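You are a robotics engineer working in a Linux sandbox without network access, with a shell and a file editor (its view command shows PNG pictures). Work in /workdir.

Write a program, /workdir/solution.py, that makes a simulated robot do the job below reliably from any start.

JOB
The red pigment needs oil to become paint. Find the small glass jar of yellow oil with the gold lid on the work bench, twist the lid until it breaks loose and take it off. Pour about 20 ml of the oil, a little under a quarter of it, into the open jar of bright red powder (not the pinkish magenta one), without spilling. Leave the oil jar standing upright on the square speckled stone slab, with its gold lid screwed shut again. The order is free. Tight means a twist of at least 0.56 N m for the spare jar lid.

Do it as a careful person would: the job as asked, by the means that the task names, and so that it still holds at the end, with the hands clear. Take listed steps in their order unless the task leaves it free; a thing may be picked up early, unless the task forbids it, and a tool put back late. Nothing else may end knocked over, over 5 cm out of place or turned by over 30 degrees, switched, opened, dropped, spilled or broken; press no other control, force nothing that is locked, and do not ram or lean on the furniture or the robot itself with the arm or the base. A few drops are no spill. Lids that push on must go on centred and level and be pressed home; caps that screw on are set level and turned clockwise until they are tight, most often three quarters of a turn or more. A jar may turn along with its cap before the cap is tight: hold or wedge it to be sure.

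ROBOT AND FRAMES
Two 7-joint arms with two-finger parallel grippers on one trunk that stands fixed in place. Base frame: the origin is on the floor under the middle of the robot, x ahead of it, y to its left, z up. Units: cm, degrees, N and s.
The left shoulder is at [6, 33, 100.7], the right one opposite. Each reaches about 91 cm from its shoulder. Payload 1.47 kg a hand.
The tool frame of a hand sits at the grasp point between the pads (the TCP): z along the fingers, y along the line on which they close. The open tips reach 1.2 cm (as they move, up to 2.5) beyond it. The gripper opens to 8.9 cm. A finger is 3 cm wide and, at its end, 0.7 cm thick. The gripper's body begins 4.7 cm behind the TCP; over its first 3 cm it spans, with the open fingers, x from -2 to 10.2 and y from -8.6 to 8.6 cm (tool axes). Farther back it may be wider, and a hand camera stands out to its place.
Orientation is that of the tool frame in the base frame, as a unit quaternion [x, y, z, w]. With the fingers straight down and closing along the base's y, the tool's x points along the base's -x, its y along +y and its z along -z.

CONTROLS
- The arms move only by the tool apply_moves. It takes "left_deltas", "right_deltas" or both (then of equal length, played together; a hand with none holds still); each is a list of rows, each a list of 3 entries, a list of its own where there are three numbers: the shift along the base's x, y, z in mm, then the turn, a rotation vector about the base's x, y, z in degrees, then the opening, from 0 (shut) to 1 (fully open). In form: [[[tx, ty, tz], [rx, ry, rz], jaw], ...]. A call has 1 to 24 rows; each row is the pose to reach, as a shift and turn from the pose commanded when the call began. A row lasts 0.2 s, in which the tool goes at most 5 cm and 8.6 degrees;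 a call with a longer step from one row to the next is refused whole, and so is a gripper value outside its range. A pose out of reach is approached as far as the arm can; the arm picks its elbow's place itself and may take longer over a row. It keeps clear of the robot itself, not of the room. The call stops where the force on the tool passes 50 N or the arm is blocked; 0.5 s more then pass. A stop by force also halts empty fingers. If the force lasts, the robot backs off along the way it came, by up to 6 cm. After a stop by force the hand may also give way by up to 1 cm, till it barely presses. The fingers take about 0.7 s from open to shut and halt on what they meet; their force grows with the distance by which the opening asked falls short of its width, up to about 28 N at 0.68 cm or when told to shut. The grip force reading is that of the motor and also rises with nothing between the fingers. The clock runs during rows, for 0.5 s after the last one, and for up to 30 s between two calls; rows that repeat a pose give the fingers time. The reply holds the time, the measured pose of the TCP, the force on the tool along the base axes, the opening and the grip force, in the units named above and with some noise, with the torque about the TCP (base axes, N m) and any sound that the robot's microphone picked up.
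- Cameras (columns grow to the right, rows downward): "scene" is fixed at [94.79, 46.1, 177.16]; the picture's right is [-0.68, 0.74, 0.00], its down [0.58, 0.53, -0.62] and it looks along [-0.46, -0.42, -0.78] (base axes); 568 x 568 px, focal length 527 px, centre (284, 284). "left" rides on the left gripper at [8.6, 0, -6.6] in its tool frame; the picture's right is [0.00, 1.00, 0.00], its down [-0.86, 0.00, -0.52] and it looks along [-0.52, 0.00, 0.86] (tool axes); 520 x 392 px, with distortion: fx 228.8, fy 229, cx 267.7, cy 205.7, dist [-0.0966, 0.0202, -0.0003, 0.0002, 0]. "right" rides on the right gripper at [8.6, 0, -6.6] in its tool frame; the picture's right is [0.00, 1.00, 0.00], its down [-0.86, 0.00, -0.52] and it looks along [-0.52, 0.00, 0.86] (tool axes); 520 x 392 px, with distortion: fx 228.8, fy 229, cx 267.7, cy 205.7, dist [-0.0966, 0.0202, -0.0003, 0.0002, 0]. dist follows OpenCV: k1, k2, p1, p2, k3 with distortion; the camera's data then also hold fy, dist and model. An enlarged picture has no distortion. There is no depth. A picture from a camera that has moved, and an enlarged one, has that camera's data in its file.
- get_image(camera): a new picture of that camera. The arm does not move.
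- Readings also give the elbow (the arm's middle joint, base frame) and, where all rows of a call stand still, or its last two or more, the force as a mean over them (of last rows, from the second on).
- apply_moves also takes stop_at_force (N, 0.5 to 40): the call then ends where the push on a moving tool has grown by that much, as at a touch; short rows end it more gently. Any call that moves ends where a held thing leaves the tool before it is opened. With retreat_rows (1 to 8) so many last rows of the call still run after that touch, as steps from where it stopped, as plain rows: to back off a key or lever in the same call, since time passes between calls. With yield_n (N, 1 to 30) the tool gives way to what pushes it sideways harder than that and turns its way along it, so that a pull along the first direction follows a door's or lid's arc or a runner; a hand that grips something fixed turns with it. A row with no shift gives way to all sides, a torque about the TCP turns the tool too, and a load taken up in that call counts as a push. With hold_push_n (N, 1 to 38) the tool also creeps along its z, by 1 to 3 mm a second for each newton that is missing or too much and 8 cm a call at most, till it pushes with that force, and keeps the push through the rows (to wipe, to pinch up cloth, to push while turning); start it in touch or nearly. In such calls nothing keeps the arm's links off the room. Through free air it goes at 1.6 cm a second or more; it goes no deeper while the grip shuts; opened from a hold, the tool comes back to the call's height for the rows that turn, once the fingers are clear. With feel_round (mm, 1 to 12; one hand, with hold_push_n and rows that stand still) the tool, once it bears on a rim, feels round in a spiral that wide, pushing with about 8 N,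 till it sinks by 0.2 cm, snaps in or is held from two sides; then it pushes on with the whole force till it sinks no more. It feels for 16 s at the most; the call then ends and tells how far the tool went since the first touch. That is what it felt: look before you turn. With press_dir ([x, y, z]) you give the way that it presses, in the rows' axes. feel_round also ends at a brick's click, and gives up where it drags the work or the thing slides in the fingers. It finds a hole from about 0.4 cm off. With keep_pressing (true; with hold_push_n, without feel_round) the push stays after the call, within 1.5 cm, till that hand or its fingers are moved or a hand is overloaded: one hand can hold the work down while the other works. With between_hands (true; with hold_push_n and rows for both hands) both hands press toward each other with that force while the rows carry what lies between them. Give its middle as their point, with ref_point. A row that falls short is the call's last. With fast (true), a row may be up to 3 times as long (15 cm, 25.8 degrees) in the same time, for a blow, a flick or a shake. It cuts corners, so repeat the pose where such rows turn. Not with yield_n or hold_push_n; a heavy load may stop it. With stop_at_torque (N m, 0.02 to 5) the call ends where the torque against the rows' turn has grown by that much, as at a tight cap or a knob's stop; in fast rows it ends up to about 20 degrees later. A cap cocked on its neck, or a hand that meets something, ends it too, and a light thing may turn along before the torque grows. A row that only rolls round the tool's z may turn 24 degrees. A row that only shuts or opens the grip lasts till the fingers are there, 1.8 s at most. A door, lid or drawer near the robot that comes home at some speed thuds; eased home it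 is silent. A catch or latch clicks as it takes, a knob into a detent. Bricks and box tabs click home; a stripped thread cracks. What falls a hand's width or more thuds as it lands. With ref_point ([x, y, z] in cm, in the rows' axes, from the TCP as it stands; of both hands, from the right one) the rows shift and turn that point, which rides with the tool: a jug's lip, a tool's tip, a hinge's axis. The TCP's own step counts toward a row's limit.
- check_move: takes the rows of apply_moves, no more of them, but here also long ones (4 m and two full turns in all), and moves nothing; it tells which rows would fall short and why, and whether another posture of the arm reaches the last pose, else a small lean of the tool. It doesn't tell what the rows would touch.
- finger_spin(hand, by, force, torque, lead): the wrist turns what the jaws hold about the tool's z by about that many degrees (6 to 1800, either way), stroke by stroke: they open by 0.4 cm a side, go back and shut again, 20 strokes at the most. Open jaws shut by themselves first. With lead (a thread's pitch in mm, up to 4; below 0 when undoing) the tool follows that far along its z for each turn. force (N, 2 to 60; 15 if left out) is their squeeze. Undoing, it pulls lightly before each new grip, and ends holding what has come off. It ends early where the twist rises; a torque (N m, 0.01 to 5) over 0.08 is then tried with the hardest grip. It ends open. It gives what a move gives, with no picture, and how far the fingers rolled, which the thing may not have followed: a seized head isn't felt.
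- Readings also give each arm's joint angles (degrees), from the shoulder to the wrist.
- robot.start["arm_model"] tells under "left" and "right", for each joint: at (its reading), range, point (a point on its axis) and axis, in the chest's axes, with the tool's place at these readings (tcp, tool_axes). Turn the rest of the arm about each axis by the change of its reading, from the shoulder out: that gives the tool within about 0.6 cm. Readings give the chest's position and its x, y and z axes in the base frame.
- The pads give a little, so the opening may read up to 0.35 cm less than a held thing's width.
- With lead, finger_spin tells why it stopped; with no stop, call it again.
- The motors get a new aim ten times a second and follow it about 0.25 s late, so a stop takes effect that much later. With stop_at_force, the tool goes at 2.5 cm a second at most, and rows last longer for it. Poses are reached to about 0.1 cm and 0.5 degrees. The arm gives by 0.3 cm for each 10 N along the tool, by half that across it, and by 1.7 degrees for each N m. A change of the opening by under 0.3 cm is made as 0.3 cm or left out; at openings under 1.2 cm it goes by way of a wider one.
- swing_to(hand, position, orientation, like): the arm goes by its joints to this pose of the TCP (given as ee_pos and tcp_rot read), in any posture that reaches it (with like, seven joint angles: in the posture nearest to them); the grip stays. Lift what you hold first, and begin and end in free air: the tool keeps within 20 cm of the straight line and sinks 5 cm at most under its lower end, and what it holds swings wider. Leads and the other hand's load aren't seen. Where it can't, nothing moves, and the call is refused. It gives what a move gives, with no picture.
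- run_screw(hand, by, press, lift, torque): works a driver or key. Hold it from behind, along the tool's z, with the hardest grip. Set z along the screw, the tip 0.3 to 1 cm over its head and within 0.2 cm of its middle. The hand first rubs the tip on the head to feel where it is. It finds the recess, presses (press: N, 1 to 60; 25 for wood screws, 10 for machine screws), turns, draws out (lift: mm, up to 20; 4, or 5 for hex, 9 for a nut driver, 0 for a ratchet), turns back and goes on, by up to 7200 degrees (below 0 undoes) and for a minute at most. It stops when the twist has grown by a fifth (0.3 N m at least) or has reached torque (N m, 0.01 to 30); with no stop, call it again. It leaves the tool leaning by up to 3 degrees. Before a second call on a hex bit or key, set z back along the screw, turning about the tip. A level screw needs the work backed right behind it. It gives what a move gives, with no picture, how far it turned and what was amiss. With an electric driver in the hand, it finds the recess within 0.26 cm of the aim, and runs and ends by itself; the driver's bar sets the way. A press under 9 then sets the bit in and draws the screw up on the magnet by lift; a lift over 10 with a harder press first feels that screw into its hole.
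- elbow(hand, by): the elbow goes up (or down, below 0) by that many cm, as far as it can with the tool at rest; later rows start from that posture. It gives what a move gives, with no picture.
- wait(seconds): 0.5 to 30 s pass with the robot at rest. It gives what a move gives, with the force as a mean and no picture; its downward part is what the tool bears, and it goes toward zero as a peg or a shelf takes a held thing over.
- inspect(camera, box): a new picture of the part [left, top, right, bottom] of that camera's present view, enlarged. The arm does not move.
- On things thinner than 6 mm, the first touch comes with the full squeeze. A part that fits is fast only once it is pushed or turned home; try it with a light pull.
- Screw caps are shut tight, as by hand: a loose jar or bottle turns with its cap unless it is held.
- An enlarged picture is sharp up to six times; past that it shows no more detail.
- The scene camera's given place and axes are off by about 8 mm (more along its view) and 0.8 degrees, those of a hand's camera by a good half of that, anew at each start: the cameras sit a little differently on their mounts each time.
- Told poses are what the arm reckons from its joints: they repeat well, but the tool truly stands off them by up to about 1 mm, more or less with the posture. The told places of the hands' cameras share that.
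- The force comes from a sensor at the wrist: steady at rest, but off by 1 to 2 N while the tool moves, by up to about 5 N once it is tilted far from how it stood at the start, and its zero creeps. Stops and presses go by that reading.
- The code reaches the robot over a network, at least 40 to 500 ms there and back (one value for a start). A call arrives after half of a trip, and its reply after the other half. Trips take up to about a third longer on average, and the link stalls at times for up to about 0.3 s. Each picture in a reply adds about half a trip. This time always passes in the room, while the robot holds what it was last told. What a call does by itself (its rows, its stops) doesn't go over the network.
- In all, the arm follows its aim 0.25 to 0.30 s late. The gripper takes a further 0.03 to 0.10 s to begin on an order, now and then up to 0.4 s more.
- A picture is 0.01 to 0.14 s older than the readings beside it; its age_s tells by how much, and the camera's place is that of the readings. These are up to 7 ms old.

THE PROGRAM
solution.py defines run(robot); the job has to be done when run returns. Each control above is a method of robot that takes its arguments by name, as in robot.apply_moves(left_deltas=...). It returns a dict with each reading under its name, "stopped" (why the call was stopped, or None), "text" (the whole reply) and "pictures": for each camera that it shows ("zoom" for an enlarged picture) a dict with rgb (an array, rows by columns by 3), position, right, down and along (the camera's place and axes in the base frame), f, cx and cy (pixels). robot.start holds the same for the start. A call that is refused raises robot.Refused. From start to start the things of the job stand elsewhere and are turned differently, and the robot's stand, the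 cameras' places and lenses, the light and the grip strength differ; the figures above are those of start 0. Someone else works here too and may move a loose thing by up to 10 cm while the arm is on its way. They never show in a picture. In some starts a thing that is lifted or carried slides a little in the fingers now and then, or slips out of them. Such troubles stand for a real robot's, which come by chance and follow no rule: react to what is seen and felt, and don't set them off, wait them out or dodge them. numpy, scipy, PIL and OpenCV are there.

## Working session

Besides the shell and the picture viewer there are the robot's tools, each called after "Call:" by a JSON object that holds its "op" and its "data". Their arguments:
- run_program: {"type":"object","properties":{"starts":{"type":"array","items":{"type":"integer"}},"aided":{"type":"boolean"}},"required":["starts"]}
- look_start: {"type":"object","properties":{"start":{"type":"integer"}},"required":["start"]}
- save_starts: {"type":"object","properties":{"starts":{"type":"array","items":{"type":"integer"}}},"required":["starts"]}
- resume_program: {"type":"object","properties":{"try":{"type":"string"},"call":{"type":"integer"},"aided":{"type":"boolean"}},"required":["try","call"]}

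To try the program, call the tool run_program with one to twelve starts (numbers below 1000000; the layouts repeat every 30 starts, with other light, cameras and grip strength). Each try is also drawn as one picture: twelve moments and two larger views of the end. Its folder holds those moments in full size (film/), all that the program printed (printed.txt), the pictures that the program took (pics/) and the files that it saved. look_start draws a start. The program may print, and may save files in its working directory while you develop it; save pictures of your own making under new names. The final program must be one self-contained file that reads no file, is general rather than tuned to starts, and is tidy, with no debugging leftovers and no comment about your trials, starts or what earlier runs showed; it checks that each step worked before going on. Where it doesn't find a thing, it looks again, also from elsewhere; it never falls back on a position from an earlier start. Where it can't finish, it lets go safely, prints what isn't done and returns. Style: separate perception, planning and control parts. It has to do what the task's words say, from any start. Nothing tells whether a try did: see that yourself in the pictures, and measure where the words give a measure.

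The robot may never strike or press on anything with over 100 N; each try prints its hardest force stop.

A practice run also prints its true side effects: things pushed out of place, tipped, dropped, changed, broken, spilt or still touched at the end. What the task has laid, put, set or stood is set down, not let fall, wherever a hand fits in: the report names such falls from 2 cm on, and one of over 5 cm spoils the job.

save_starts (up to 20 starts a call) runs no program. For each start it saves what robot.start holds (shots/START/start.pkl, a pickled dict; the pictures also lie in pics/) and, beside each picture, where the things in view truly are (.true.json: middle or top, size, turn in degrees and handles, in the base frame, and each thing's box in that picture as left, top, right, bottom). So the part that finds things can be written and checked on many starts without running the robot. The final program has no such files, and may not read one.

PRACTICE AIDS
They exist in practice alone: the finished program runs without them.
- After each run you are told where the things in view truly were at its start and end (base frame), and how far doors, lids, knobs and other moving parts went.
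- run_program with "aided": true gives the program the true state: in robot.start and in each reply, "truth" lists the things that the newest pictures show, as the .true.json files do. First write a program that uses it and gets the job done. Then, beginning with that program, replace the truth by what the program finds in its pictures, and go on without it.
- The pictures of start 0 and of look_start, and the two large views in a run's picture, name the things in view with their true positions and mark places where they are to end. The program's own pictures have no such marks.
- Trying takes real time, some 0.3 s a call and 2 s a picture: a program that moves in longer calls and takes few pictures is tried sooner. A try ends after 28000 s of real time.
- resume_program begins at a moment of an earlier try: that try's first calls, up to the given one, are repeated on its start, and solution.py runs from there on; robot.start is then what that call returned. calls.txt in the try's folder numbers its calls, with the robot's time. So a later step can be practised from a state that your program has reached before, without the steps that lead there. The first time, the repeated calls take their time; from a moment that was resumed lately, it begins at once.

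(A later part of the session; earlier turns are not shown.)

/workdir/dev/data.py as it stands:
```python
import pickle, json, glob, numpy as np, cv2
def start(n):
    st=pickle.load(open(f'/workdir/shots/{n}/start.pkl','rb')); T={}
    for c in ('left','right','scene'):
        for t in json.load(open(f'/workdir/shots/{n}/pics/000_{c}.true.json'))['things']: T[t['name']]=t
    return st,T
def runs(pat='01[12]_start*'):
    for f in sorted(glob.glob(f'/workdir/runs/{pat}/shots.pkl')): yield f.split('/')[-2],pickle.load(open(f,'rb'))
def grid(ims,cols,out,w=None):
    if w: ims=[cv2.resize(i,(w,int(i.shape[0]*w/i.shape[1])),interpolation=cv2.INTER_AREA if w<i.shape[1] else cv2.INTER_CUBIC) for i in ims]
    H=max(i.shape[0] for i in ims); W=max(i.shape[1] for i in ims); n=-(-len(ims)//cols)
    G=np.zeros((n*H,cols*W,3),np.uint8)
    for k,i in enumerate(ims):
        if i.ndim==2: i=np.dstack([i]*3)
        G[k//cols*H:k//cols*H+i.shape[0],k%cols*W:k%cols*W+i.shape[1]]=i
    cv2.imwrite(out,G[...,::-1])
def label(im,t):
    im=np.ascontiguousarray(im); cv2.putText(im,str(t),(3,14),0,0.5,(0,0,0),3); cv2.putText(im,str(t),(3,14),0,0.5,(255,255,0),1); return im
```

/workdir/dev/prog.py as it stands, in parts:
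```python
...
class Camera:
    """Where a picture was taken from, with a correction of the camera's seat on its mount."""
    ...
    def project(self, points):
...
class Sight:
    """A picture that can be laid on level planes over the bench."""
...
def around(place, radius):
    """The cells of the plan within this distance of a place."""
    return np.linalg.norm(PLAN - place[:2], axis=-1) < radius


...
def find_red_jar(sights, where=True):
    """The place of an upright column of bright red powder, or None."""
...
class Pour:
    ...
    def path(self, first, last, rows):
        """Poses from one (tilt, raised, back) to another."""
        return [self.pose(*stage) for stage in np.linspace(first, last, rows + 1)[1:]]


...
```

```bash
cd /workdir && sed -n 55,100p runs/016_start16/log.txt | cut -c1-260; echo; sed -n 88,110p runs/016_start16/calls.txt | cut -c1-200; for r in 017 018; do echo $r; cat runs/${r}_start16/printed.txt | cut -c1-260 | head -60; done
```

```text
  level 3.5500000000000433
  [84] locate_jar rim in regrip at [46.07  0.05 94.6 ] err [-0.03  0.15 -0.  ] lean 0.0 sup 0.93 m [-0.07  0.09 -0.77 -0.37  0.41 -0.18]
  level 3.570000000000043
  [90] grip right 0 p [45.64 -0.58 90.63] w 6.51 g 27.9 F [-0.1, -0.3, -0.4] T [0.04, -0.02, 0.02] J [  19    6    7  150  142   62 -166] lid [47.9, 18.0, 86.5] -167.0 0 jar [46.  -0.1 90.3] 60.0
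  [92] locate_jar rim in _close at [46.04  0.1  94.6 ] err [ 0.04  0.21 -0.  ] lean 0.0 sup 0.94 m [-0.07  0.08 -0.78 -0.44  0.39 -0.16]
  [92] regrip -> 3.560000000000043
[93 t=121.2] Holder.pour_at 65.43698109777415 70.49428495231513
  [95] fit rim in _jar_is_firm at [45.97 -0.02 96.57] err [ 0.07  0.24 -0.03] lean 2.5 sup 0.94
    STOP 96 apply_moves stopped in row 6 (right hand): the held thing left the tool; the commanded pose is now the measured one
[96 t=125.4] Holder._stand_jar
Stopped: the right hand stopped short: stopped in row 6 (right hand): the held thing left the tool; the commanded pose is now the measured one.
[98 t=131.7] Holder.regrip
  [99] grip right 1 p [45.68 -0.6  90.42] w 8.88 g 0.1 F [-0.2, -0.2, -0.7] T [0.07, -0.04, -0.01] J [  18    6    8  150  142   62 -166] lid [47.9, 19.2, 86.5] -159.0 0 jar [47.7  7.7 89.4] -15.0
  [102] locate_jar None m [-0.07  0.08 -0.78 -0.44  0.39 -0.16]
  [105] locate_jar None m [-0.07  0.08 -0.78 -0.44  0.39 -0.16]
  [108] locate_jar None m [-0.07  0.08 -0.78 -0.44  0.39 -0.16]
  [111] locate_jar None m [-0.07  0.08 -0.78 -0.44  0.39 -0.16]
  [114] locate_jar None m [-0.07  0.08 -0.78 -0.44  0.39 -0.16]
  [120] grip right 0 p [45.65 -0.63 90.7 ] w 0.0 g 22.3 F [0.0, -0.3, -0.6] T [0.07, -0.04, 0.0] J [  18    6    9  150  142   61 -165] lid [47.9, 19.2, 86.5] -159.0 0 jar [47.7  7.7 89.4] -15.0
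Stopped: the open jar could not be gripped again.
[120 t=149.0] Job.let_go
[120 t=149.0] Carrier.let_go
[120 t=149.0] Carrier.let_go
[120 t=149.0] Capper.let_go
  [121] grip left 1 p [47.92 17.95 92.1 ] w 8.83 g 0.1 F [-0.6, 0.6, -0.2] T [-0.09, -0.1, 0.0] J [ 21  -2  -1 127   0  55 104] lid [47.9, 19.2, 86.5] -159.0 0 jar [47.7  7.7 89.4] -15.0
[123 t=152.7] Holder.let_go
  [124] grip right 1 p [45.65 -0.63 90.7 ] w 8.88 g 0.1 F [-0.2, -0.2, -0.5] T [0.05, -0.03, -0.01] J [  18    6    9  150  142   61 -165] lid [47.9, 19.2, 86.5] -159.0 0 jar [47.7  7.7 89.4] -15.0
Not done: pour the oil; screw the lid shut; stand the jar on the slab.
END calls 126 sim 157.7 real 701 pics 48 {'get_image': 101, 'swing_to': 34, 'apply_moves': 519, 'inspect': 42}

88 118.4 s apply_moves
89 119.4 s apply_moves
90 121.2 s apply_moves
91 121.4 s get_image
92 121.7 s inspect
93 122.0 s get_image
94 123.5 s apply_moves
95 123.6 s get_image
96 125.4 s apply_moves
97 127.0 s apply_moves
98 131.7 s apply_moves
99 133.2 s apply_moves
100 134.1 s apply_moves
101 134.3 s get_image
102 134.5 s inspect
103 135.6 s apply_moves
104 135.8 s get_image
105 136.0 s inspect
106 137.0 s apply_moves
107 137.2 s get_image
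108 137.5 s inspect
109 138.5 s apply_moves
110 138.7 s get_image
017
start 123.6 [45.66, -0.61, 92.62] w 6.51 g 28.0 F [-0.1, -0.5, -3.1] ([46.0, -0.1, 92.3], 0, [88.0, 96.6]) None
lift 125.4 [45.67, -0.61, 104.95] w 1.03 g 3.5 F [0.2, -0.5, -0.3] ([47.1, 2.1, 90.3], 0, [86.0, 94.6]) stopped in row 6 (right hand): the held thing left the tool; the commanded pose is now the measured one
wait 127.1 [45.63, -0.63, 104.92] w 0.0 g 20.6 F [0.1, -0.4, -0.6] ([47.1, 2.1, 90.3], 0, [86.0, 94.6]) None
wait 128.3 [45.63, -0.63, 104.93] w 0.0 g 21.0 F [0.1, -0.5, -0.7] ([47.1, 2.1, 90.3], 0, [86.0, 94.6]) None
wait 129.4 [45.63, -0.63, 104.93] w 0.0 g 20.1 F [0.1, -0.3, -0.8] ([47.1, 2.1, 90.3], 0, [86.0, 94.6]) None
018
start 123.6 [45.65, -0.6, 92.61] w 6.51 g 28.0 F [-0.1, -0.5, -3.1] ([46.0, -0.1, 92.3], 0, [88.0, 96.6]) None
lift 124.6 [45.68, -0.61, 93.36] w 6.51 g 27.9 F [-0.1, -0.5, -3.1] ([46.1, -0.1, 93.0], 0, [88.7, 97.3]) None
lift 125.6 [45.7, -0.6, 94.08] w 6.51 g 27.6 F [0.2, -0.3, -3.0] ([46.1, -0.1, 93.8], 0, [89.5, 98.1]) None
lift 126.5 [45.71, -0.62, 94.75] w 6.51 g 28.0 F [0.1, -0.6, -3.1] ([46.1, -0.1, 94.4], 0, [90.1, 98.7]) None
lift 127.4 [45.58, -0.58, 95.42] w 6.51 g 28.3 F [0.1, -0.4, -3.0] ([46.0, -0.1, 95.1], 0, [90.8, 99.4]) None
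lift 128.3 [45.6, -0.61, 96.15] w 6.51 g 27.7 F [-0.1, -0.4, -3.1] ([46.0, -0.1, 95.8], 0, [91.5, 100.1]) None
lift 129.2 [45.66, -0.64, 97.03] w 6.6 g 0.2 F [-0.1, -0.6, -0.7] ([46.8, 1.1, 90.8], 4, [86.1, 95.4]) None
lift 129.8 [45.66, -0.59, 97.01] w 0.0 g 19.7 F [-0.1, -0.6, -0.7] ([47.0, 1.6, 90.3], 0, [86.0, 94.6]) stopped in row 1 (right hand): the held thing left the tool; the commanded pose is now the measured one
wait 131.5 [45.67, -0.6, 96.99] w 0.0 g 20.7 F [-0.1, -0.6, -0.8] ([47.0, 1.6, 90.3], 0, [86.0, 94.6]) None
wait 132.7 [45.67, -0.6, 96.99] w 0.0 g 20.2 F [0.0, -0.5, -0.7] ([47.0, 1.6, 90.3], 0, [86.0, 94.6]) None
```

```bash
cd /workdir && for s in 2 17 22 25; do echo == $s; grep -n -E "SLIDE|MOVED|left the tool" runs/012_start$s/log.txt | cut -c1-220; done; cat runs/016_start0/log.txt | cut -c1-200
```

```text
== 2
3:  SLIDE call 10 t 15.6 held since 12.3 right spare jar by [-0.63  0.04  1.75] tilt 0 w 6.61 z [86.0, 94.6]
13:  SLIDE call 51 t 88.0 held since 59.9 right spare jar by [-0.12  0.05 -0.2 ] tilt 1 w 6.53 z [103.8, 112.5]
27:  SLIDE call 84 t 145.9 held since 143.3 left spare jar by [-0.82 -0.03  2.93] tilt 0 w 6.03 z [86.8, 95.4]
28:  MOVED 85 150.2 granite grinding slab [68.7, 34.3, 87.0] [73.7, 46.0, 87.0]
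29:  MOVED 85 150.2 porcelain muller [63.5, 51.0, 91.1] [64.8, 59.9, 91.1]
30:  SLIDE call 85 t 150.2 held since 143.3 left spare jar by [-0.47  0.19 -0.09] tilt 7 w 6.03 z [86.2, 95.6]
== 17
3:  SLIDE call 10 t 17.6 held since 12.5 right spare jar by [-0.98  0.03  1.77] tilt 0 w 6.59 z [86.0, 94.7]
== 22
10:  MOVED 44 61.5 dried dye root [80.6, -28.3, 95.1] [81.2, -28.8, 95.2]
11:  MOVED 45 64.1 dried dye root [81.2, -28.8, 95.2] [80.6, -28.3, 95.1]
12:  MOVED 45 64.1 dried dye root [80.6, -28.3, 95.1] [81.2, -28.8, 95.2]
13:  SLIDE call 45 t 64.1 held since 55.7 right spare jar by [-0.13  0.25  0.14] tilt 45 w 6.69 z [103.9, 115.7]
16:  SLIDE call 50 t 77.9 held since 55.7 right spare jar by [ 0.16 -0.14 -0.01] tilt 0 w 6.69 z [105.0, 113.6]
17:  MOVED 51 77.9 dried dye root [81.2, -28.8, 95.2] [80.6, -28.3, 95.1]
18:  MOVED 51 77.9 dried dye root [80.6, -28.3, 95.1] [81.2, -28.8, 95.2]
19:  SLIDE call 52 t 81.0 held since 55.7 right spare jar by [-0.17 -0.07 -0.14] tilt 0 w 6.64 z [103.9, 112.5]
== 25
10:  SLIDE call 37 t 61.8 held since 56.6 left spare jar lid by [ 0.    0.14 -0.37] tilt 1 w 6.05 z [104.2, 105.3]
11:  SLIDE call 43 t 71.6 held since 63.8 right spare jar by [-0.25 -0.02 -0.05] tilt 2 w 6.52 z [104.7, 113.5]
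[0 t=0.0] Bench.search
  [3] look red 0.6 slab 1.5
[4 t=5.4] Carrier.bring
  [8] look red 0.7 slab 0.9
  [9] fit lid in _see_jar at [ 43.59 -22.82  94.57] err [0.29 0.08 0.27] lean 0.0 sup 1.00
  [9] locate_jar lid in _see_jar at [ 43.52 -22.83  94.25] err [ 0.22  0.07 -0.05] lean 0.0 sup 1.00 m [-0.01 -0.02  0.3   0.01 -0.02  0.  ]
[9 t=8.9] Carrier._grasp
  [11] locate_jar lid in _grasp at [ 43.36 -23.13  94.25] err [ 0.06 -0.23 -0.05] lean 0.0 sup 0.95 m [0.18 0.21 0.42 0.05 0.1  0.01]
  [13] locate_jar lid in _grasp at [ 43.26 -23.02  94.26] err [-0.04 -0.12 -0.04] lean 0.0 sup 1.00 m [ 0.03  0.1   0.46 -0.14  0.14  0.03]
  [16] grip right 0 p [ 43.29 -23.    92.09] w 6.62 g 27.5 F [0.3, -0.1, -0.3] T [0.03, 0.02, 0.01] J [ 15 -23   0 152   0  36   0] lid [43.3, -23.0, 94.3] 86.0 0 jar [ 43.3 -23.   90.3] 86.0
  [17] locate_jar lid in _grasp at [ 43.27 -23.04  94.26] err [-0.03 -0.04 -0.04] lean 0.0 sup 0.66 m [-0.01  0.04  0.48 -0.32  0.11  0.01]
  [17] _grasp -> True
[17 t=21.2] Carrier._carry
  [20] fit lid in _slid at [ 44.43 -13.38  96.13] err [-0.07 -0.08 -0.07] lean 0.9 sup 0.66
  [20] fit lid in _slid at [ 44.42 -13.37  96.13] err [-0.08 -0.07 -0.07] lean 0.9 sup 0.66
  [20] fit lid in _slid at [ 44.06 -13.47  95.26] err [-0.44 -0.17 -0.94] lean 6.4 sup 0.31
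  [22] fit lid in _slid at [45.52 -3.81 96.03] err [-0.08 -0.11 -0.07] lean 1.2 sup 0.59
  [22] fit lid in _slid at [45.52 -3.81 96.04] err [-0.08 -0.11 -0.06] lean 1.6 sup 0.60
  [22] fit lid in _slid at [45.16 -4.16 92.17] err [-0.44 -0.46 -3.93] lean 0.5 sup 0.04
  [24] fit lid in _slid at [46.01 -0.07 96.08] err [-0.09 -0.07 -0.02] lean 1.2 sup 0.58
  [24] fit lid in _slid at [46.01 -0.07 96.07] err [-0.09 -0.07 -0.03] lean 1.3 sup 0.55
  [24] fit lid in _slid at [45.6  -0.49 92.01] err [-0.5  -0.49 -4.09] lean 0.2 sup 0.07
[24 t=28.0] Carrier._set_down
    STOP 25 apply_moves stopped in row 10 (right hand): the force on the tool changed by as much as was asked; the commanded pose now lies on the row's li
  [26] grip right 1 p [46.02 -0.05 92.15] w 8.89 g 0.1 F [0.2, 0.1, -0.3] T [0.0, 0.02, 0.01] J [ 27   3  12 126  -1  36   1] lid [46.1, 0.0, 94.3] 110.0 0 jar [46.1  0.  90.3] 110.0
  [31] look red 0.7 slab 0.8
  [32] fit lid in _see_jar at [46.07 -0.02 94.11] err [-0.03 -0.02 -0.19] lean 0.0 sup 1.00
  [32] locate_jar lid in _see_jar at [46.1  -0.   94.25] err [-0.   -0.   -0.05] lean 0.0 sup 1.00 m [-0.01  0.05  0.48 -0.31  0.11  0.01]
[32 t=35.3] Holder.take_hold Station(place=array([46.1, -0. ]), azimuth=65)
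  [36] look red 1.4 slab 0.8
  [37] locate_jar lid in take_hold at [46.08 -0.03 94.23] err [-0.02 -0.03 -0.07] lean 0.0 sup 1.00 m [-0.01  0.02  0.49 -0.39  0.17 -0.1 ]
  [39] locate_jar lid in take_hold at [46.07 -0.01 94.21] err [-0.03 -0.01 -0.09] lean 0.0 sup 1.00 m [ 0.02 -0.02  0.46 -0.37  0.1   0.06]
  [41] locate_jar lid in take_hold at [46.08 -0.04 94.22] err [-0.02 -0.04 -0.08] lean 0.0 sup 1.00 m [ 0.02 -0.05  0.45 -0.37  0.12  0.05]
  [43] locate_jar lid in take_hold at [46.09 -0.06 94.23] err [-0.01 -0.06 -0.07] lean 0.0 sup 0.97 m [ 0.01 -0.08  0.45 -0.45  0.14  0.07]
  [46] grip right 0 p [45.72 -0.8  90.72] w 6.62 g 27.7 F [0.8, 0.4, -0.5] T [0.05, -0.02, 0.06] J [  20    7    3  148  133   64 -162] lid [46.1, 0.0, 94.3] 110.0 0 jar [46.1  0.  90.3] 110.0
  [47] locate_jar lid in _close at [46.08 -0.04 94.24] err [-0.02 -0.04 -0.06] lean 0.0 sup 0.99 m [-0.   -0.09  0.44 -0.48  0.14  0.07]
  [47] take_hold -> True
[47 t=60.3] Capper._survey
  [50] locate_jar lid in _survey at [45.66 -0.23 94.25] err [-0.44 -0.23 -0.05] lean 0.0 sup 0.98 m [ 0.01 -0.09  0.43  0.11  0.07  0.04]
  [52] locate_jar lid in _survey at [46.25  0.07 94.25] err [ 0.15  0.07 -0.05] lean 0.0 sup 0.98 m [ 0.38 -0.41  0.1   0.4   0.17  0.09]
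  [54] locate_jar lid in _survey at [46.13  0.03 94.26] err [ 0.03  0.03 -0.04] lean 0.0 sup 1.00 m [ 0.23 -0.48  0.15  0.21  0.26  0.16]
[54 t=70.5] Capper._unscrew
  [55] grip left 0.84 p [46.3   0.14 99.25] w 7.49 g 0.1 F [0.2, 0.0, -0.2] T [-0.01, 0.02, 0.0] J [ 27   9  13 102  -2  69  60] lid [46.1, 0.0, 94.3] 110.0 0 jar [46.1  0.  90.3] 110.0
  [61] grip left 0 p [46.12  0.09 95.83] w 6.19 g 27.7 F [1.8, 1.8, 2.7] T [0.09, 0.02, -0.01] J [ 33  10   7 106  -1  64  60] lid [46.1, 0.0, 94.3] 110.0 0 jar [46.1  0.  90.3] 110.0
  [62] fit lid in _lid_in_hand at [46.12  0.   94.26] err [ 0.02  0.   -0.04] lean 1.4 sup 0.90
[62 t=79.6] Capper._turn 65.0
  [64] grip left 0.84 p [46.08 -0.04 96.05] w 7.49 g 0.1 F [0.2, 0.1, 0.0] T [0.0, 0.02, 0.0] J [ 37  10   3 106  -1  64 125] lid [46.2, 0.0, 94.5] 174.0 0 jar [46.2  0.  90.3] 110.0
  [69] grip left 0 p [46.15  0.06 95.94] w 6.05 g 28.0 F [0.2, -0.1, 0.2] T [0.01, 0.03, 0.01] J [ 32  10   8 106  -2  64  61] lid [46.2, 0.0, 94.5] 174.0 0 jar [46.2  0.  90.3] 110.0
[69 t=92.1] Capper._turn 65.0
[71 t=98.5] Capper._lay_lid_down
    STOP 75 apply_moves stopped in row 19 (left hand): the force on the tool changed by as much as was asked; the commanded pose now lies on the row's lin
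  [76] grip left 0.84 p [48.29 17.84 88.09] w 7.49 g 0.1 F [-0.1, 0.1, 0.0] T [-0.01, -0.01, 0.0] J [ 24   3  -5 129   0  48 103] lid [48.3, 17.8, 86.5] -123.0 0 jar [46.2  0.  90.3] 110.0
  [77] _lay_lid_down -> True
[77 t=112.2] Holder.regrip
  [78] grip right 1 p [45.81 -0.8  90.72] w 8.89 g 0.0 F [0.5, 0.3, -0.8] T [0.09, -0.04, 0.05] J [  20    7    3  148  133   64 -162] lid [48.3, 17.8, 86.5] -123.0 0 jar [46.2  0.  90.3] 110.0
  [81] locate_jar rim in regrip at [46.17 -0.   94.58] err [-0.03  0.   -0.02] lean 0.0 sup 0.81 m [ 0.   -0.1   0.43 -0.54  0.13  0.08]
  [84] locate_jar rim in regrip at [46.16 -0.02 94.59] err [-0.04 -0.02 -0.01] lean 0.0 sup 0.96 m [ 0.   -0.12  0.44 -0.57  0.12  0.11]
  level 3.5500000000000433
  [87] locate_jar rim in regrip at [46.16 -0.04 94.6 ] err [-0.04 -0.04 -0.  ] lean 0.0 sup 0.91 m [ 0.   -0.13  0.44 -0.59  0.11  0.12]
  level 3.5800000000000427
  [93] grip right 0 p [45.83 -0.74 90.68] w 6.62 g 27.9 F [0.3, 0.1, -0.4] T [0.05, -0.02, 0.05] J [  20    7    4  148  132   64 -162] lid [48.3, 17.8, 86.5] -123.0 0 jar [46.2  0.  90.3] 110.0
  [95] locate_jar rim in _close at [46.17 -0.01 94.59] err [-0.03 -0.01 -0.01] lean 0.0 sup 0.83 m [-0.   -0.13  0.43 -0.63  0.1   0.14]
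  [95] regrip -> 3.565000000000043
[96 t=126.4] Holder.pour_at 65.39959048850477 70.45417512582634
  [98] fit rim in _jar_is_firm at [46.05 -0.12 96.6 ] err [ 0.   -0.03  0.  ] lean 1.4 sup 0.83
[99 t=131.1] Holder._aim
  [104] fit red in _see_red_jar at [ 56.67 -27.53  85.29] err [ 0.27  0.57 -0.71] lean 0.0 sup 0.90
  [106] fit red in _see_red_jar at [ 57.51 -27.11  85.75] err [ 1.11  0.99 -0.25] lean 0.0 sup 0.32
  [107] fit rim in _jar_is_firm at [ 54.39 -26.38 113.02] err [ 0.03 -0.07 -0.11] lean 45.2 sup 0.77
  [107] _aim -> True
[107 t=139.7] Holder._tip 65.39959048850477 70.45417512582634
  [113] wait 6 tilt 70.58 J [  2   5 -26 133  85  94 -67]
  [115] wait 1.5 tilt 45.23 J [  2   0 -26 134  83  89 -88]
  [115] _tip -> 70.58146186810659
[115 t=159.0] Holder._stand_jar
    STOP 120 apply_moves stopped in row 20 (right hand): the force on the tool changed by as much as was asked; the commanded pose now lies on the row's li
  [120] pour_at -> 70.58146186810659
[120 t=172.0] Holder.regrip
  [121] grip right 1 p [45.87 -0.68 90.69] w 8.89 g 0.1 F [0.3, 0.2, -0.2] T [0.02, 0.0, 0.04] J [  20    7    4  148  133   64 -162] lid [48.3, 17.8, 86.5] -123.0 0 jar [46.2  0.1 90.3] 109.0
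  [124] locate_jar rim in regrip at [46.22  0.06 94.59] err [ 0.02 -0.03 -0.01] lean 0.0 sup 0.79 m [-0.   -0.14  0.42 -0.67  0.1   0.14]
  [127] locate_jar rim in regrip at [46.23  0.05 94.6 ] err [ 0.03 -0.05  0.  ] lean 0.0 sup 0.96 m [-0.   -0.14  0.43 -0.7   0.09  0.17]
  level 2.9400000000000563
  [130] locate_jar rim in regrip at [46.21  0.04 94.6 ] err [ 0.01 -0.06  0.  ] lean 0.0 sup 0.91 m [-0.   -0.14  0.43 -0.7   0.1   0.18]
  level 2.950000000000056
  [136] grip right 0 p [45.88 -0.73 90.69] w 6.62 g 28.1 F [0.3, 0.2, -0.3] T [0.04, -0.01, 0.04] J [  19    7    4  148  132   64 -162] lid [48.3, 17.8, 86.5] -123.0 0 jar [46.2  0.1 90.3] 109.0
  [138] locate_jar rim in _close at [46.24  0.06 94.6 ] err [ 0.04 -0.04 -0.  ] lean 0.0 sup 0.77 m [ 0.01 -0.14  0.42 -0.74  0.08  0.21]
  [138] regrip -> 2.9450000000000562
Poured 18.5 ml of oil so far.
[138 t=186.6] Capper.screw_on
[138 t=186.6] Capper._pick_up_lid
  [139] fit lid in _see_lid_lying at [48.27 17.86 86.45] err [-0.03  0.06 -0.05] lean 0.0 sup 1.00
  [143] grip left 0 p [48.33 17.79 88.11] w 6.05 g 27.7 F [-0.3, 0.3, 2.5] T [-0.01, 0.08, 0.03] J [ 24   3  -4 129   0  48 103] lid [48.3, 17.8, 86.5] -122.0 0 jar [46.2  0.1 90.3] 109.0
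[143 t=193.7] Capper._seat
  [146] fit lid in _lid_in_hand at [46.37  0.07 97.47] err [ 0.07 -0.03 -0.13] lean 0.6 sup 0.83
    STOP 150 apply_moves stopped in row 14 (left hand): the force on the tool changed by as much as was asked; the commanded pose now lies on the row's lin
  [150] _seat -> True
[150 t=204.0] Capper._tighten
[150 t=204.0] Capper._turn -75.0
  [152] grip left 0.84 p [46.3   0.11 95.99] w 7.49 g 0.0 F [-0.3, 0.0, 0.1] T [0.01, -0.05, 0.0] J [ 28  10  12 106  -2  64  75] lid [46.2, 0.2, 94.4] -170.0 0 jar [46.2  0.1 90.3] 109.0
  [157] grip left 0 p [46.3   0.18 95.93] w 6.19 g 27.7 F [0.2, -0.1, 2.6] T [0.06, 0.06, 0.0] J [ 32  10   7 107  -1  63 140] lid [46.2, 0.1, 94.4] -170.0 0 jar [46.2  0.1 90.3] 109.0
[157 t=216.8] Capper._turn -75.0
    STOP 158 apply_moves stopped in row 9 (left hand): the torque grew by the amount asked; the commanded pose is now the measured one
  [158] _turn -> stopped in row 9 (left hand): the torque grew by the amount asked; the commanded pose is now the measured one
  [158] _tighten -> True
[158 t=220.9] Capper.let_go
  [159] grip left 1 p [46.44  0.23 95.78] w 8.89 g 0.0 F [0.1, 0.2, -0.1] T [-0.02, 0.0, 0.01] J [ 30  10  10 106  -2  63 108] lid [46.4, 0.1, 94.3] 172.0 0 jar [46.4  0.1 90.3] 108.0
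[161 t=224.8] Capper._lid_is_home
  [162] fit lid in lid_on_neck at [46.34  0.   94.3 ] err [-0.06 -0.1   0.  ] lean 0.8 sup 0.85
  [162] _lid_is_home -> True
[162 t=224.8] Holder.let_go
  [163] grip right 1 p [45.95 -0.76 90.69] w 8.89 g 0.0 F [0.3, 0.2, -0.6] T [0.07, -0.03, 0.03] J [  20    7    4  148  134   64 -163] lid [46.4, 0.1, 94.3] 172.0 0 jar [46.4  0.1 90.3] 108.0
[166 t=231.4] Carrier.bring
  [170] look red 1.4 slab 0.6
  [171] fit lid in _see_jar at [46.57  0.01 94.22] err [ 0.17 -0.09 -0.08] lean 0.0 sup 1.00
  [171] locate_jar lid in _see_jar at [46.58  0.   94.25] err [ 0.18 -0.1  -0.05] lean 0.0 sup 1.00 m [ 0.24 -0.48  0.15  0.22  0.26  0.17]
[171 t=234.4] Carrier._grasp
  [173] locate_jar lid in _grasp at [46.47  0.04 94.27] err [ 0.07 -0.06 -0.03] lean 0.0 sup 1.00 m [ 0.23 -0.56  0.16 -0.02  0.39  0.05]
  [175] locate_jar lid in _grasp at [46.4   0.03 94.25] err [ 0.   -0.07 -0.05] lean 0.0 sup 1.00 m [ 0.17 -0.54  0.13 -0.    0.52  0.04]
  [178] grip left 0 p [46.43  0.1  92.1 ] w 6.7 g 27.5 F [0.3, 0.1, -0.1] T [-0.03, 0.03, -0.01] J [ 26   4  13 126  -1  36   0] lid [46.3, 0.0, 94.3] 172.0 0 jar [46.3  0.  90.3] 108.0
  [179] locate_jar lid in _grasp at [46.4   0.03 94.23] err [ 0.1   0.03 -0.07] lean 0.0 sup 0.66 m [ 0.13 -0.55  0.09 -0.05  0.5   0.09]
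  [179] _grasp -> True
[179 t=246.6] Carrier._carry
  [182] fit lid in _slid at [52.41  7.62 96.04] err [ 0.11  0.02 -0.06] lean 1.5 sup 0.65
  [182] fit lid in _slid at [52.4   7.62 96.04] err [ 0.1   0.02 -0.06] lean 1.0 sup 0.64
  [182] fit lid in _slid at [52.2   7.67 95.73] err [-0.1   0.07 -0.37] lean 0.8 sup 0.39
  [184] fit lid in _slid at [58.27 15.05 96.01] err [ 0.07  0.05 -0.09] lean 1.8 sup 0.61
  [184] fit lid in _slid at [58.26 15.05 96.  ] err [ 0.06  0.05 -0.1 ] lean 1.7 sup 0.57
  [184] fit lid in _slid at [58.03 15.07 95.61] err [-0.17  0.07 -0.49] lean 2.1 sup 0.39
  [187] fit lid in _slid at [64.27 22.71 97.49] err [-0.03  0.11 -0.11] lean 2.2 sup 0.63
  [187] fit lid in _slid at [64.26 22.71 97.48] err [-0.04  0.11 -0.12] lean 1.8 sup 0.60
  [187] fit lid in _slid at [63.6  22.82 96.18] err [-0.7   0.22 -1.42] lean 0.4 sup 0.14
  [190] fit lid in _slid at [70.13 30.14 97.57] err [ 0.03  0.14 -0.13] lean 1.7 sup 0.55
  [190] fit lid in _slid at [70.12 30.13 97.56] err [ 0.02  0.13 -0.14] lean 1.6 sup 0.55
  [190] fit lid in _slid at [69.84 30.12 96.95] err [-0.26  0.12 -0.75] lean 4.9 sup 0.33
  [193] fit lid in _slid at [72.66 33.16 97.49] err [-0.04  0.06 -0.11] lean 1.7 sup 0.56
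  [193] fit lid in _slid at [72.65 33.16 97.5 ] err [-0.05  0.06 -0.1 ] lean 1.3 sup 0.55
  [193] fit lid in _slid at [72.51 33.13 97.21] err [-0.19  0.03 -0.39] lean 2.8 sup 0.36
[194 t=266.9] Carrier._set_down
    STOP 195 apply_moves stopped in row 7 (left hand): the force on the tool changed by as much as was asked; the commanded pose now lies on the row's line
  [196] grip left 1 p [72.69 33.18 94.13] w 8.89 g 0.0 F [0.1, -0.1, 0.1] T [0.02, 0.03, 0.0] J [ 3 29 -4 87  3 49 -2] lid [72.7, 33.1, 96.3] -149.0 0 jar [72.7 33.1 92.3] 147.0
  [201] look red 1.5 slab 0.1
  [202] fit lid in _see_jar at [72.7  33.14 96.31] err [-0.    0.04  0.01] lean 0.0 sup 0.98
  [202] locate_jar lid in _see_jar at [72.68 33.14 96.25] err [-0.02  0.04 -0.05] lean 0.0 sup 0.98 m [ 0.13 -0.55  0.09 -0.06  0.5   0.09]
[202 t=274.1] Job.let_go
[202 t=274.1] Carrier.let_go
[202 t=274.1] Carrier.let_go
[202 t=274.1] Capper.let_go
[202 t=274.1] Holder.let_go
All steps are done.
END calls 202 sim 274.1 real 1045 pics 72 {'get_image': 139, 'swing_to': 39, 'apply_moves': 746, 'inspect': 22, 'check_move': 0, 'wait': 91}
```

```bash
cd /workdir && cat dev/t_red.py; cat dev/t_clut.py; grep -h "fit red" runs/01[56]_*/log.txt | cut -c1-150; python3 - <<'E'
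import sys; sys.path.insert(0,'dev')
import data, numpy as np
st,T=data.start(5)
for k,t in T.items(): print(k,{a:b for a,b in t.items() if a not in('name','box')})
E
```

```text
import sys,time; sys.path.insert(0,'/workdir/dev')
from t_fit import *
M=pickle.load(open('/workdir/dev/mounts.pkl','rb')); ims=[]; E={}
if len(sys.argv)>1: r0,z0,r1,z1=map(float,sys.argv[1:5]); POWDER=POWDER._replace(rings=[(r0,z0),(r1,z1)])
for name,d in runs():
    L=[dict(pic=d['start']['pictures'][c],cam=c,tag='start',known=d['shots'][-1]['known']) for c in ('left','right')]+d['shots']
    for s in L:
        p=s['pic']; t=s['tag']; h=s['cam']; R=np.array(s['known']['red pigment jar']['centre'])
        if 'dist' not in p or t not in('start','top','placed','far','pre45','pouring','lifted'): continue
        e=Eye(); e.mount=M[name,h]; e._covariance*=.01
        u,v=Camera(p,e.mount).project(R)
        if not(0<u<520 and 0<v<392): continue
        g=find_red_jar([Sight(p,e.mount)])
        if g is None: E.setdefault(t+' none',[]).append([0,0,0]); continue
        f=e.fit(p,POWDER,at(g,BENCH_Z),spread=(3,3,.3,.05,.05),reach=2.5)
        E.setdefault(t,[]).append([gap(g,R),gap(f.centre,R),f.support]); ims.append(draw(p,e,POWDER,f,t+' %.1f %.1f'%(gap(g,R),gap(f.centre,R))))
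for k,v in E.items(): print(k,len(v),np.median(v,0),np.max(v,0),np.min(v,0))
grid(ims[:63],9,'/workdir/pics/m1.png',210)
import sys; sys.path.insert(0,'/workdir/dev')
from data import *; from prog import *
ims=[]
def draw(c,known,t):
    im=np.zeros(PLAN.shape[:2]+(3,),np.uint8); im[c._to_any>0]=200; im[c._to_tall==0]=(220,40,40)
    im=np.ascontiguousarray(cv2.resize(im,None,fx=1.4,fy=1.4)[::-1,::-1])
    H,W=im.shape[:2]
    def px(p): return int(W-1-(p[1]+66)/CELL*1.4),int(H-1-(p[0]-14)/CELL*1.4)
    cv2.circle(im,px(known['spare jar']['centre']),11,(255,255,0),1); cv2.circle(im,px(known['red pigment jar']['centre']),14,(0,255,0),1)
    s=known['granite grinding slab']; P=[px(np.array(s['centre'])+14.14*heading(s['yaw']+45+90*k)) for k in range(4)]
    cv2.polylines(im,[np.array(P)],True,(0,120,255),1)
    return label(im,t)
for a in sys.argv[1:]:
  for name,d in runs(a):
    S=[s for s in d['shots'] if s['tag']=='look']
    for k in range(0,len(S)-2,3):
        g=S[k:k+3]
        if g[0]['n']>70: break
        sights=[Sight(s['pic']) for s in g]; K=g[-1]['known']
        if 'granite grinding slab' not in K: continue
        sl=find_slab(sights)
        try: c=Clutter(sights,np.array(K['spare jar']['centre'][:2]),np.array(K['red pigment jar']['centre'][:2]),sl)
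        except TypeError: c=Clutter(sights,np.array(K['spare jar']['centre'][:2]),np.array(K['red pigment jar']['centre'][:2]))
        ims.append(draw(c,K,f"{name} {g[0]['n']}"))
grid(ims,4,'/workdir/pics/m1.png')
  [101] fit red in _see_red_jar at [ 73.31 -17.74  85.4 ] err [ 0.11  0.56 -0.6 ] lean 0.0 sup 0.96
  [103] fit red in _see_red_jar at [ 74.35 -17.25  85.72] err [ 1.15  1.05 -0.28] lean 0.0 sup 0.32
  [102] fit red in _see_red_jar at [ 63.37 -22.87  85.33] err [ 0.17  0.43 -0.67] lean 0.0 sup 0.93
  [104] fit red in _see_red_jar at [ 64.23 -22.22  85.47] err [ 1.03  1.08 -0.53] lean 0.0 sup 0.32
  [104] fit red in _see_red_jar at [ 56.67 -27.53  85.29] err [ 0.27  0.57 -0.71] lean 0.0 sup 0.90
  [106] fit red in _see_red_jar at [ 57.51 -27.11  85.75] err [ 1.11  0.99 -0.25] lean 0.0 sup 0.32
  [134] fit red in _see_red_jar at [ 46.75 -24.75  85.84] err [ 0.15  0.25 -0.16] lean 0.0 sup 0.85
  [136] fit red in _see_red_jar at [ 46.77 -22.64  84.95] err [ 0.17  2.36 -1.05] lean 0.0 sup 0.46
  [138] fit red in _see_red_jar at [ 46.7  -24.66  85.74] err [ 0.1   0.34 -0.26] lean 0.0 sup 0.93
  [140] fit red in _see_red_jar at [ 46.84 -22.69  84.99] err [ 0.24  2.31 -1.01] lean 0.0 sup 0.46
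  [120] fit red in _see_red_jar at [ 52.38 -38.17  85.26] err [ 0.18  0.73 -0.74] lean 0.0 sup 0.98
  [122] fit red in _see_red_jar at [ 53.77 -38.    85.87] err [ 1.57  0.9  -0.13] lean 0.0 sup 0.30
  [100] fit red in _see_red_jar at [ 50.39 -33.39  84.95] err [ 0.29  0.91 -1.05] lean 0.0 sup 0.91
  [102] fit red in _see_red_jar at [ 50.22 -34.19  85.13] err [ 0.12  0.11 -0.87] lean 0.0 sup 0.34
  [105] fit red in _see_red_jar at [ 85.15 -39.71  85.11] err [ 0.35  0.79 -0.89] lean 0.0 sup 0.98
  [107] fit red in _see_red_jar at [ 85.55 -38.61  85.02] err [ 0.75  1.89 -0.98] lean 0.0 sup 0.43
  [116] fit red in _see_red_jar at [ 73.49 -22.81  85.4 ] err [ 0.29  0.49 -0.6 ] lean 0.0 sup 0.80
  [118] fit red in _see_red_jar at [ 74.58 -22.21  85.83] err [ 1.38  1.09 -0.17] lean 0.0 sup 0.32
  [100] fit red in _see_red_jar at [ 68.43 -17.84  85.61] err [ 0.23  0.46 -0.39] lean 0.0 sup 0.88
  [102] fit red in _see_red_jar at [ 68.42 -17.67  85.21] err [ 0.22  0.63 -0.79] lean 0.0 sup 0.90
  [104] fit red in _see_red_jar at [ 69.07 -16.52  85.19] err [ 0.87  1.78 -0.81] lean 0.0 sup 0.43
  [96] fit red in _see_red_jar at [ 57.45 -33.32  85.33] err [ 0.05  0.78 -0.67] lean 0.0 sup 0.82
  [98] fit red in _see_red_jar at [ 57.47 -33.45  85.27] err [ 0.07  0.65 -0.73] lean 0.0 sup 0.91
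  [100] fit red in _see_red_jar at [ 57.79 -32.01  84.96] err [ 0.39  2.09 -1.04] lean 0.0 sup 0.47
spare jar {'centre': [51.5, -8.1, 90.3], 'size': [6.7, 6.7, 8.6], 'yaw': 126.0, 'tilt': 0, 'foot_top_z': [86.0, 94.6]}
red pigment jar {'centre': [73.2, -23.3, 91.7], 'size': [8.3, 8.3, 11.5], 'yaw': -90.0, 'tilt': 0, 'foot_top_z': [86.0, 97.5]}
granite grinding slab {'centre': [51.6, 27.7, 87.0], 'size': [20.0, 20.0, 2.0], 'yaw': -178.0, 'tilt': 0, 'foot_top_z': [86.0, 88.0]}
spare jar lid {'centre': [51.5, -8.1, 94.3], 'size': [6.2, 6.1, 1.0], 'yaw': 126.0, 'tilt': 0, 'foot_top_z': [93.8, 94.8]}
```

```bash
cd /workdir && cat dev/t_fit.py | head -30; cat > dev/t_red2.py <<'E'
import sys,re; sys.path.insert(0,'/workdir/dev')
from data import *; from prog import *
np.set_printoptions(precision=2,suppress=True,linewidth=200)
items=[]
for name,d in runs('01[56]_start*'):
    log=open(f'/workdir/runs/{name}/log.txt').read()
    ms=[(int(a),np.array(b.split(),float)) for a,b in re.findall(r'\[(\d+)\] locate_jar rim .* m \[(.*)\]',log)]
    for s in d['shots']:
        if s['tag']=='_see_red_jar':
            m=[b for a,b in ms if a<s['n']][-1]
            items.append((name,s['n'],s['pic'],m,np.array(s['known']['red pigment jar']['centre']),s['last']))
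pickle.dump(items,open('/workdir/dev/red_items.pkl','wb'))
ims=[]
for name,n,p,m,R,l in items[:12]:
    c=Camera(p,m); im=cv2.resize(p['rgb'],None,fx=2,fy=2,interpolation=cv2.INTER_CUBIC)
    a=np.linspace(0,2*np.pi,40)
    for r,z,col in ((3.75,7.3,(0,255,0)),(3.75,0.4,(0,0,255)),(3.4,11.5,(0,255,255))):
        for q in c.project(np.column_stack([R[0]+r*np.cos(a),R[1]+r*np.sin(a),0*a+86+z])): cv2.circle(im,(int(q[0]*2+.5),int(q[1]*2+.5)),1,col,-1)
    u,v=(c.project(R)*2).astype(int); u=np.clip(u,200,840); v=np.clip(v,200,584)
    ims.append(label(im[v-200:v+200,u-200:u+200],f'{name} {n}'))
grid(ims,4,'/workdir/pics/m1.png')
E
python3 dev/t_red2.py
```

```text
import sys,time; sys.path.insert(0,'/workdir/dev')
from data import *; from prog import *
import prog
np.set_printoptions(precision=2,suppress=True,linewidth=200)
def draw(p,eye,shape,f,tag):
    cam=Camera(p,eye.mount); z=f.axis; x=np.cross([0,1,0],z); x/=np.linalg.norm(x); A=np.c_[x,np.cross(z,x),z]
    P,_=outline(cam,shape,f.centre,A); px=cam.project(f.centre+P@A.T); c=px.mean(0); h=max(np.ptp(px,axis=0).max()*.75,20); k=150/h
    im=cv2.warpAffine(p['rgb'],np.array([[k,0,150-k*c[0]],[0,k,150-k*c[1]]]),(300,300),flags=cv2.INTER_CUBIC)
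    for u,v in (px-c)*k+150: cv2.circle(im,(int(round(u)),int(round(v))),1,(255,0,255),-1)
    return label(im,tag+' %.2f'%f.support)
def tool(s,h): return np.array(s['last'][h+'_ee_pos']),Rotation.from_quat(s['last'][h+'_tcp_rot']).as_matrix()
if __name__=='__main__':
  ims=[]; E={}
  for name,d in runs(sys.argv[1]):
    eyes={'left':Eye(),'right':Eye()}; print(name)
    for s in d['shots']:
        p=s['pic']; t=s['tag']; h=s['cam']; eye=eyes[h]; K=s['known']; L=np.array(K['spare jar lid']['centre']); J=np.array(K['spare jar']['centre']); t0=time.time(); f=None
        if t in('top','near','held','placed','far','low','gripped','overlid','overlid2') and 'dist' in p:
            if t in('placed','overlid','top') or (t=='far' and d['shots'][0]['cam']=='left'): eye.forget_jar()
            if t in('gripped','held'): eye.jar_pinched(tool(s,h)[0],tool(s,h)[1][:,1])
            z=94.25 if K['spare jar']['foot_top_z'][0]<87 else 96.25
            g=find_lid([Sight(p,eye.mount)],z)
            f=eye.locate_jar(p,LID,at(L[:2]+[.3,-.3],z)); sh=LID; ref=L
            ex='coarse '+('-' if g is None else '%.1f'%gap(g,L))
            if f is None: print('  ',t,'FAILED'); continue
        elif t in('held','carried','lidheld','lidback') and (h=='left' or t[0]!='l'):
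            P,R=tool(s,h); y=R[:,1]; A=np.c_[np.cross(y,UP),y,UP]; sh=LID; ref=L; ex='tilt %s'%K['spare jar lid']['tilt']
            f=eye.fit(p,LID,P+[0,0,2.2 if t[0]!='l' else -1.7],A,IN_FINGERS,1.5)
        elif t in('open','reseated','lifted','pre0','pre45','pouring','after','back'):
            P,R=tool(s,h); B=R@tool_axes(0,8).T; sh=RIM
```

View /workdir/pics/m1.png

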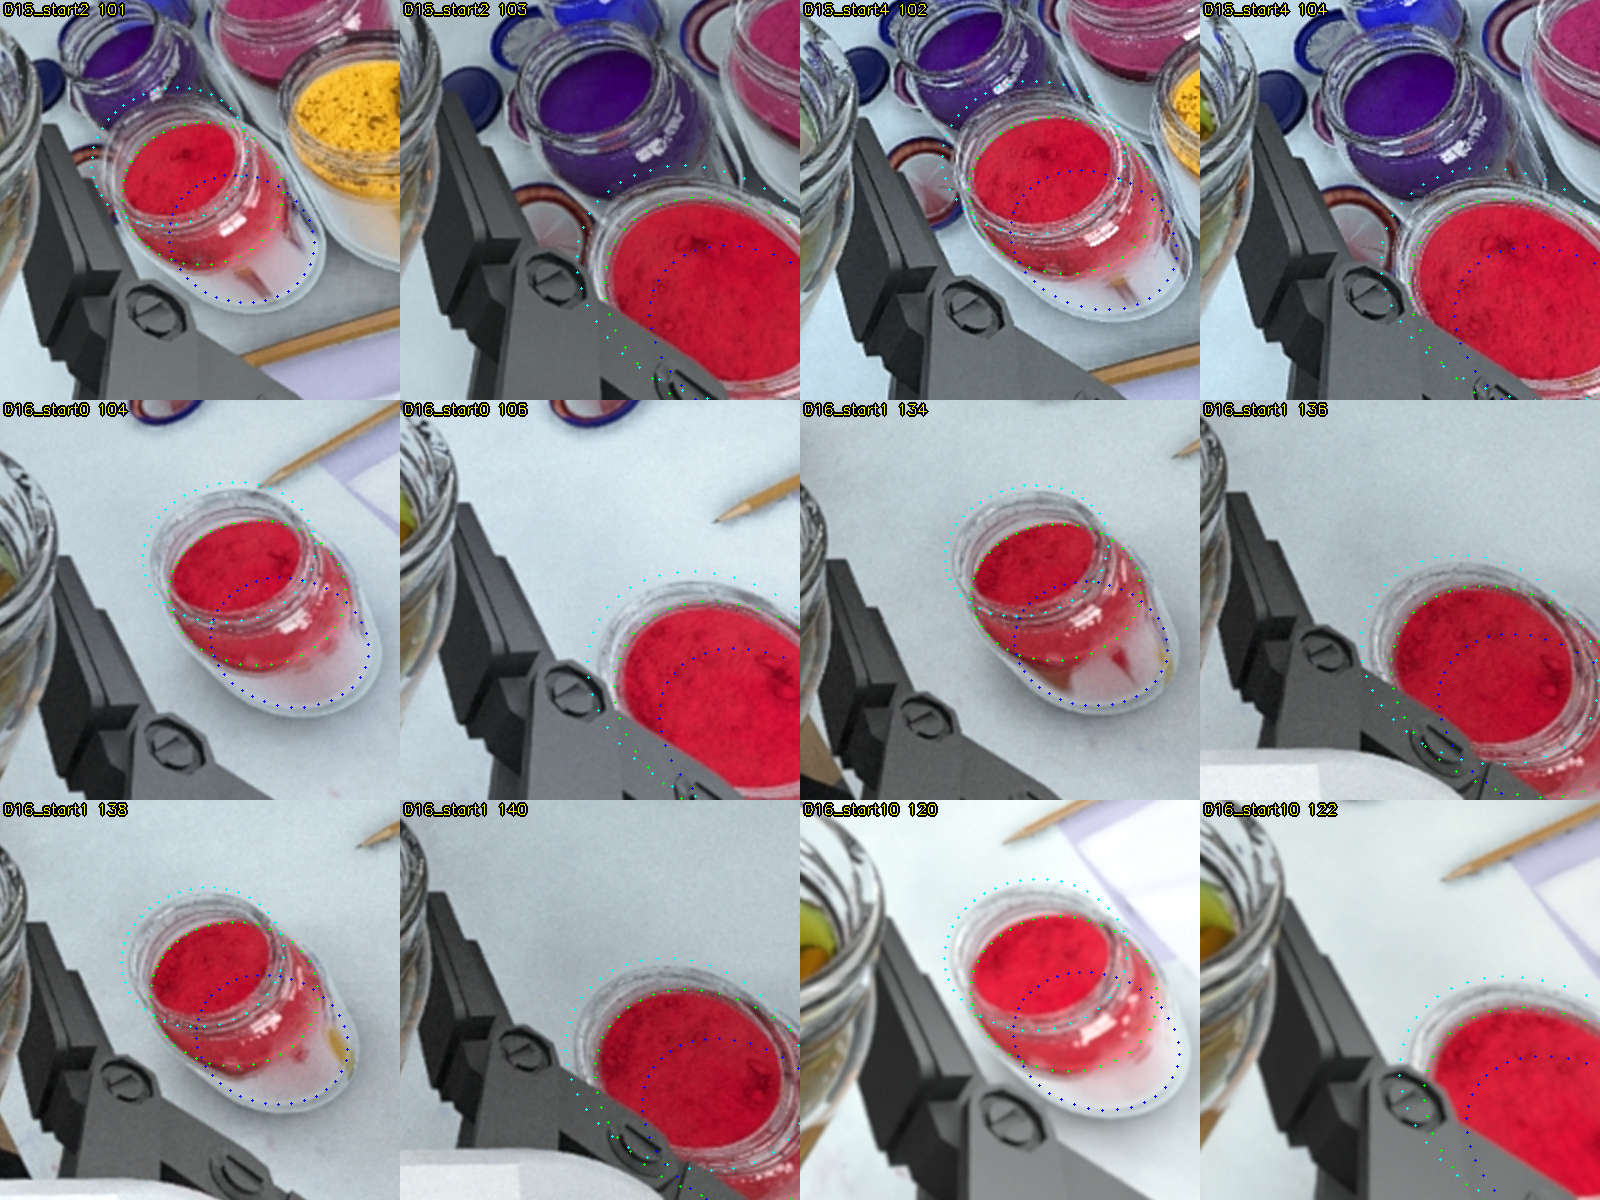

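```bash
cd /workdir && cat > dev/t_red3.py <<'E'
import sys,re; sys.path.insert(0,'/workdir/dev')
from data import *; from prog import *
np.set_printoptions(precision=2,suppress=True,linewidth=200)
items=pickle.load(open('/workdir/dev/red_items.pkl','rb'))
rough=[find_red_jar([Sight(p,m)],around(R,8)) for _,_,p,m,R,_ in items]
far=np.array([gap(l['right_ee_pos'],R)>5.5 for *_,R,l in items])
print('rough err',np.array([gap(g,it[4]) for g,it in zip(rough,items)]), far.astype(int))
for rings in ([(3.75,5),(3.75,7.3)],[(3.75,5),(3.75,6.8)],[(3.75,5),(3.7,7.0)],[(3.8,5.5),(3.6,7.0)],[(3.75,5.5),(3.75,6.6)],[(3.8,6.0),(3.6,7.2)],[(3.8,4.5),(3.7,6.8)]):
  for sp in ((3,3,.1,.05,.05),):
    E=[]
    for (name,n,p,m,R,l),g in zip(items,rough):
        e=Eye(); e.mount=m; e._covariance*=.04
        f=e.fit(p,POWDER._replace(rings=rings),at(g,86),spread=sp,reach=2.5)
        E.append([*(f.centre-at(R,86)),gap(f.centre,R),f.support])
    E=np.array(E)
    print(rings,sp[2],'LOOK',E[far].mean(0),E[far,3].max().round(2),E[far,4].min(),'READY',E[~far].mean(0),E[~far,3].max().round(2),E[~far,4].min())
E
python3 dev/t_red3.py
```

```text
rough err [1.46 1.78 1.24 1.76 1.3  1.81 1.36 1.7  1.48 1.74 1.57 2.18 1.37 2.   1.37 1.68 1.36 1.71 1.49 1.41 1.67 1.34 1.29 1.61] [1 0 1 0 1 0 1 0 1 0 1 0 1 1 1 1 1 0 1 1 0 1 1 1]
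[(3.75, 5), (3.75, 7.3)] 0.1 LOOK [ 0.15  0.47 -0.09  0.53  0.81] 1.93 0.35 READY [ 0.93  1.29 -0.03  1.74  0.32] 2.15 0.27
[(3.75, 5), (3.75, 6.8)] 0.1 LOOK [ 0.18  0.62 -0.03  0.65  0.83] 1.93 0.33 READY [ 0.91  1.39 -0.03  1.77  0.35] 2.16 0.29
[(3.75, 5), (3.7, 7.0)] 0.1 LOOK [ 0.17  0.59 -0.04  0.63  0.82] 1.93 0.33 READY [ 0.9   1.4  -0.03  1.78  0.36] 2.16 0.31
[(3.8, 5.5), (3.6, 7.0)] 0.1 LOOK [ 0.17  0.6  -0.    0.63  0.85] 1.88 0.34 READY [ 0.66  1.17 -0.05  1.45  0.38] 2.1 0.32
[(3.75, 5.5), (3.75, 6.6)] 0.1 LOOK [0.16 0.58 0.04 0.6  0.86] 1.84 0.34 READY [ 0.89  1.33 -0.04  1.72  0.35] 2.05 0.31
[(3.8, 6.0), (3.6, 7.2)] 0.1 LOOK [0.12 0.47 0.   0.49 0.86] 1.81 0.34 READY [ 0.88  1.35 -0.04  1.73  0.34] 2.0 0.3
[(3.8, 4.5), (3.7, 6.8)] 0.1 LOOK [ 0.23  0.74 -0.05  0.79  0.81] 2.06 0.33 READY [ 0.9   1.52 -0.03  1.88  0.37] 2.31 0.27
```

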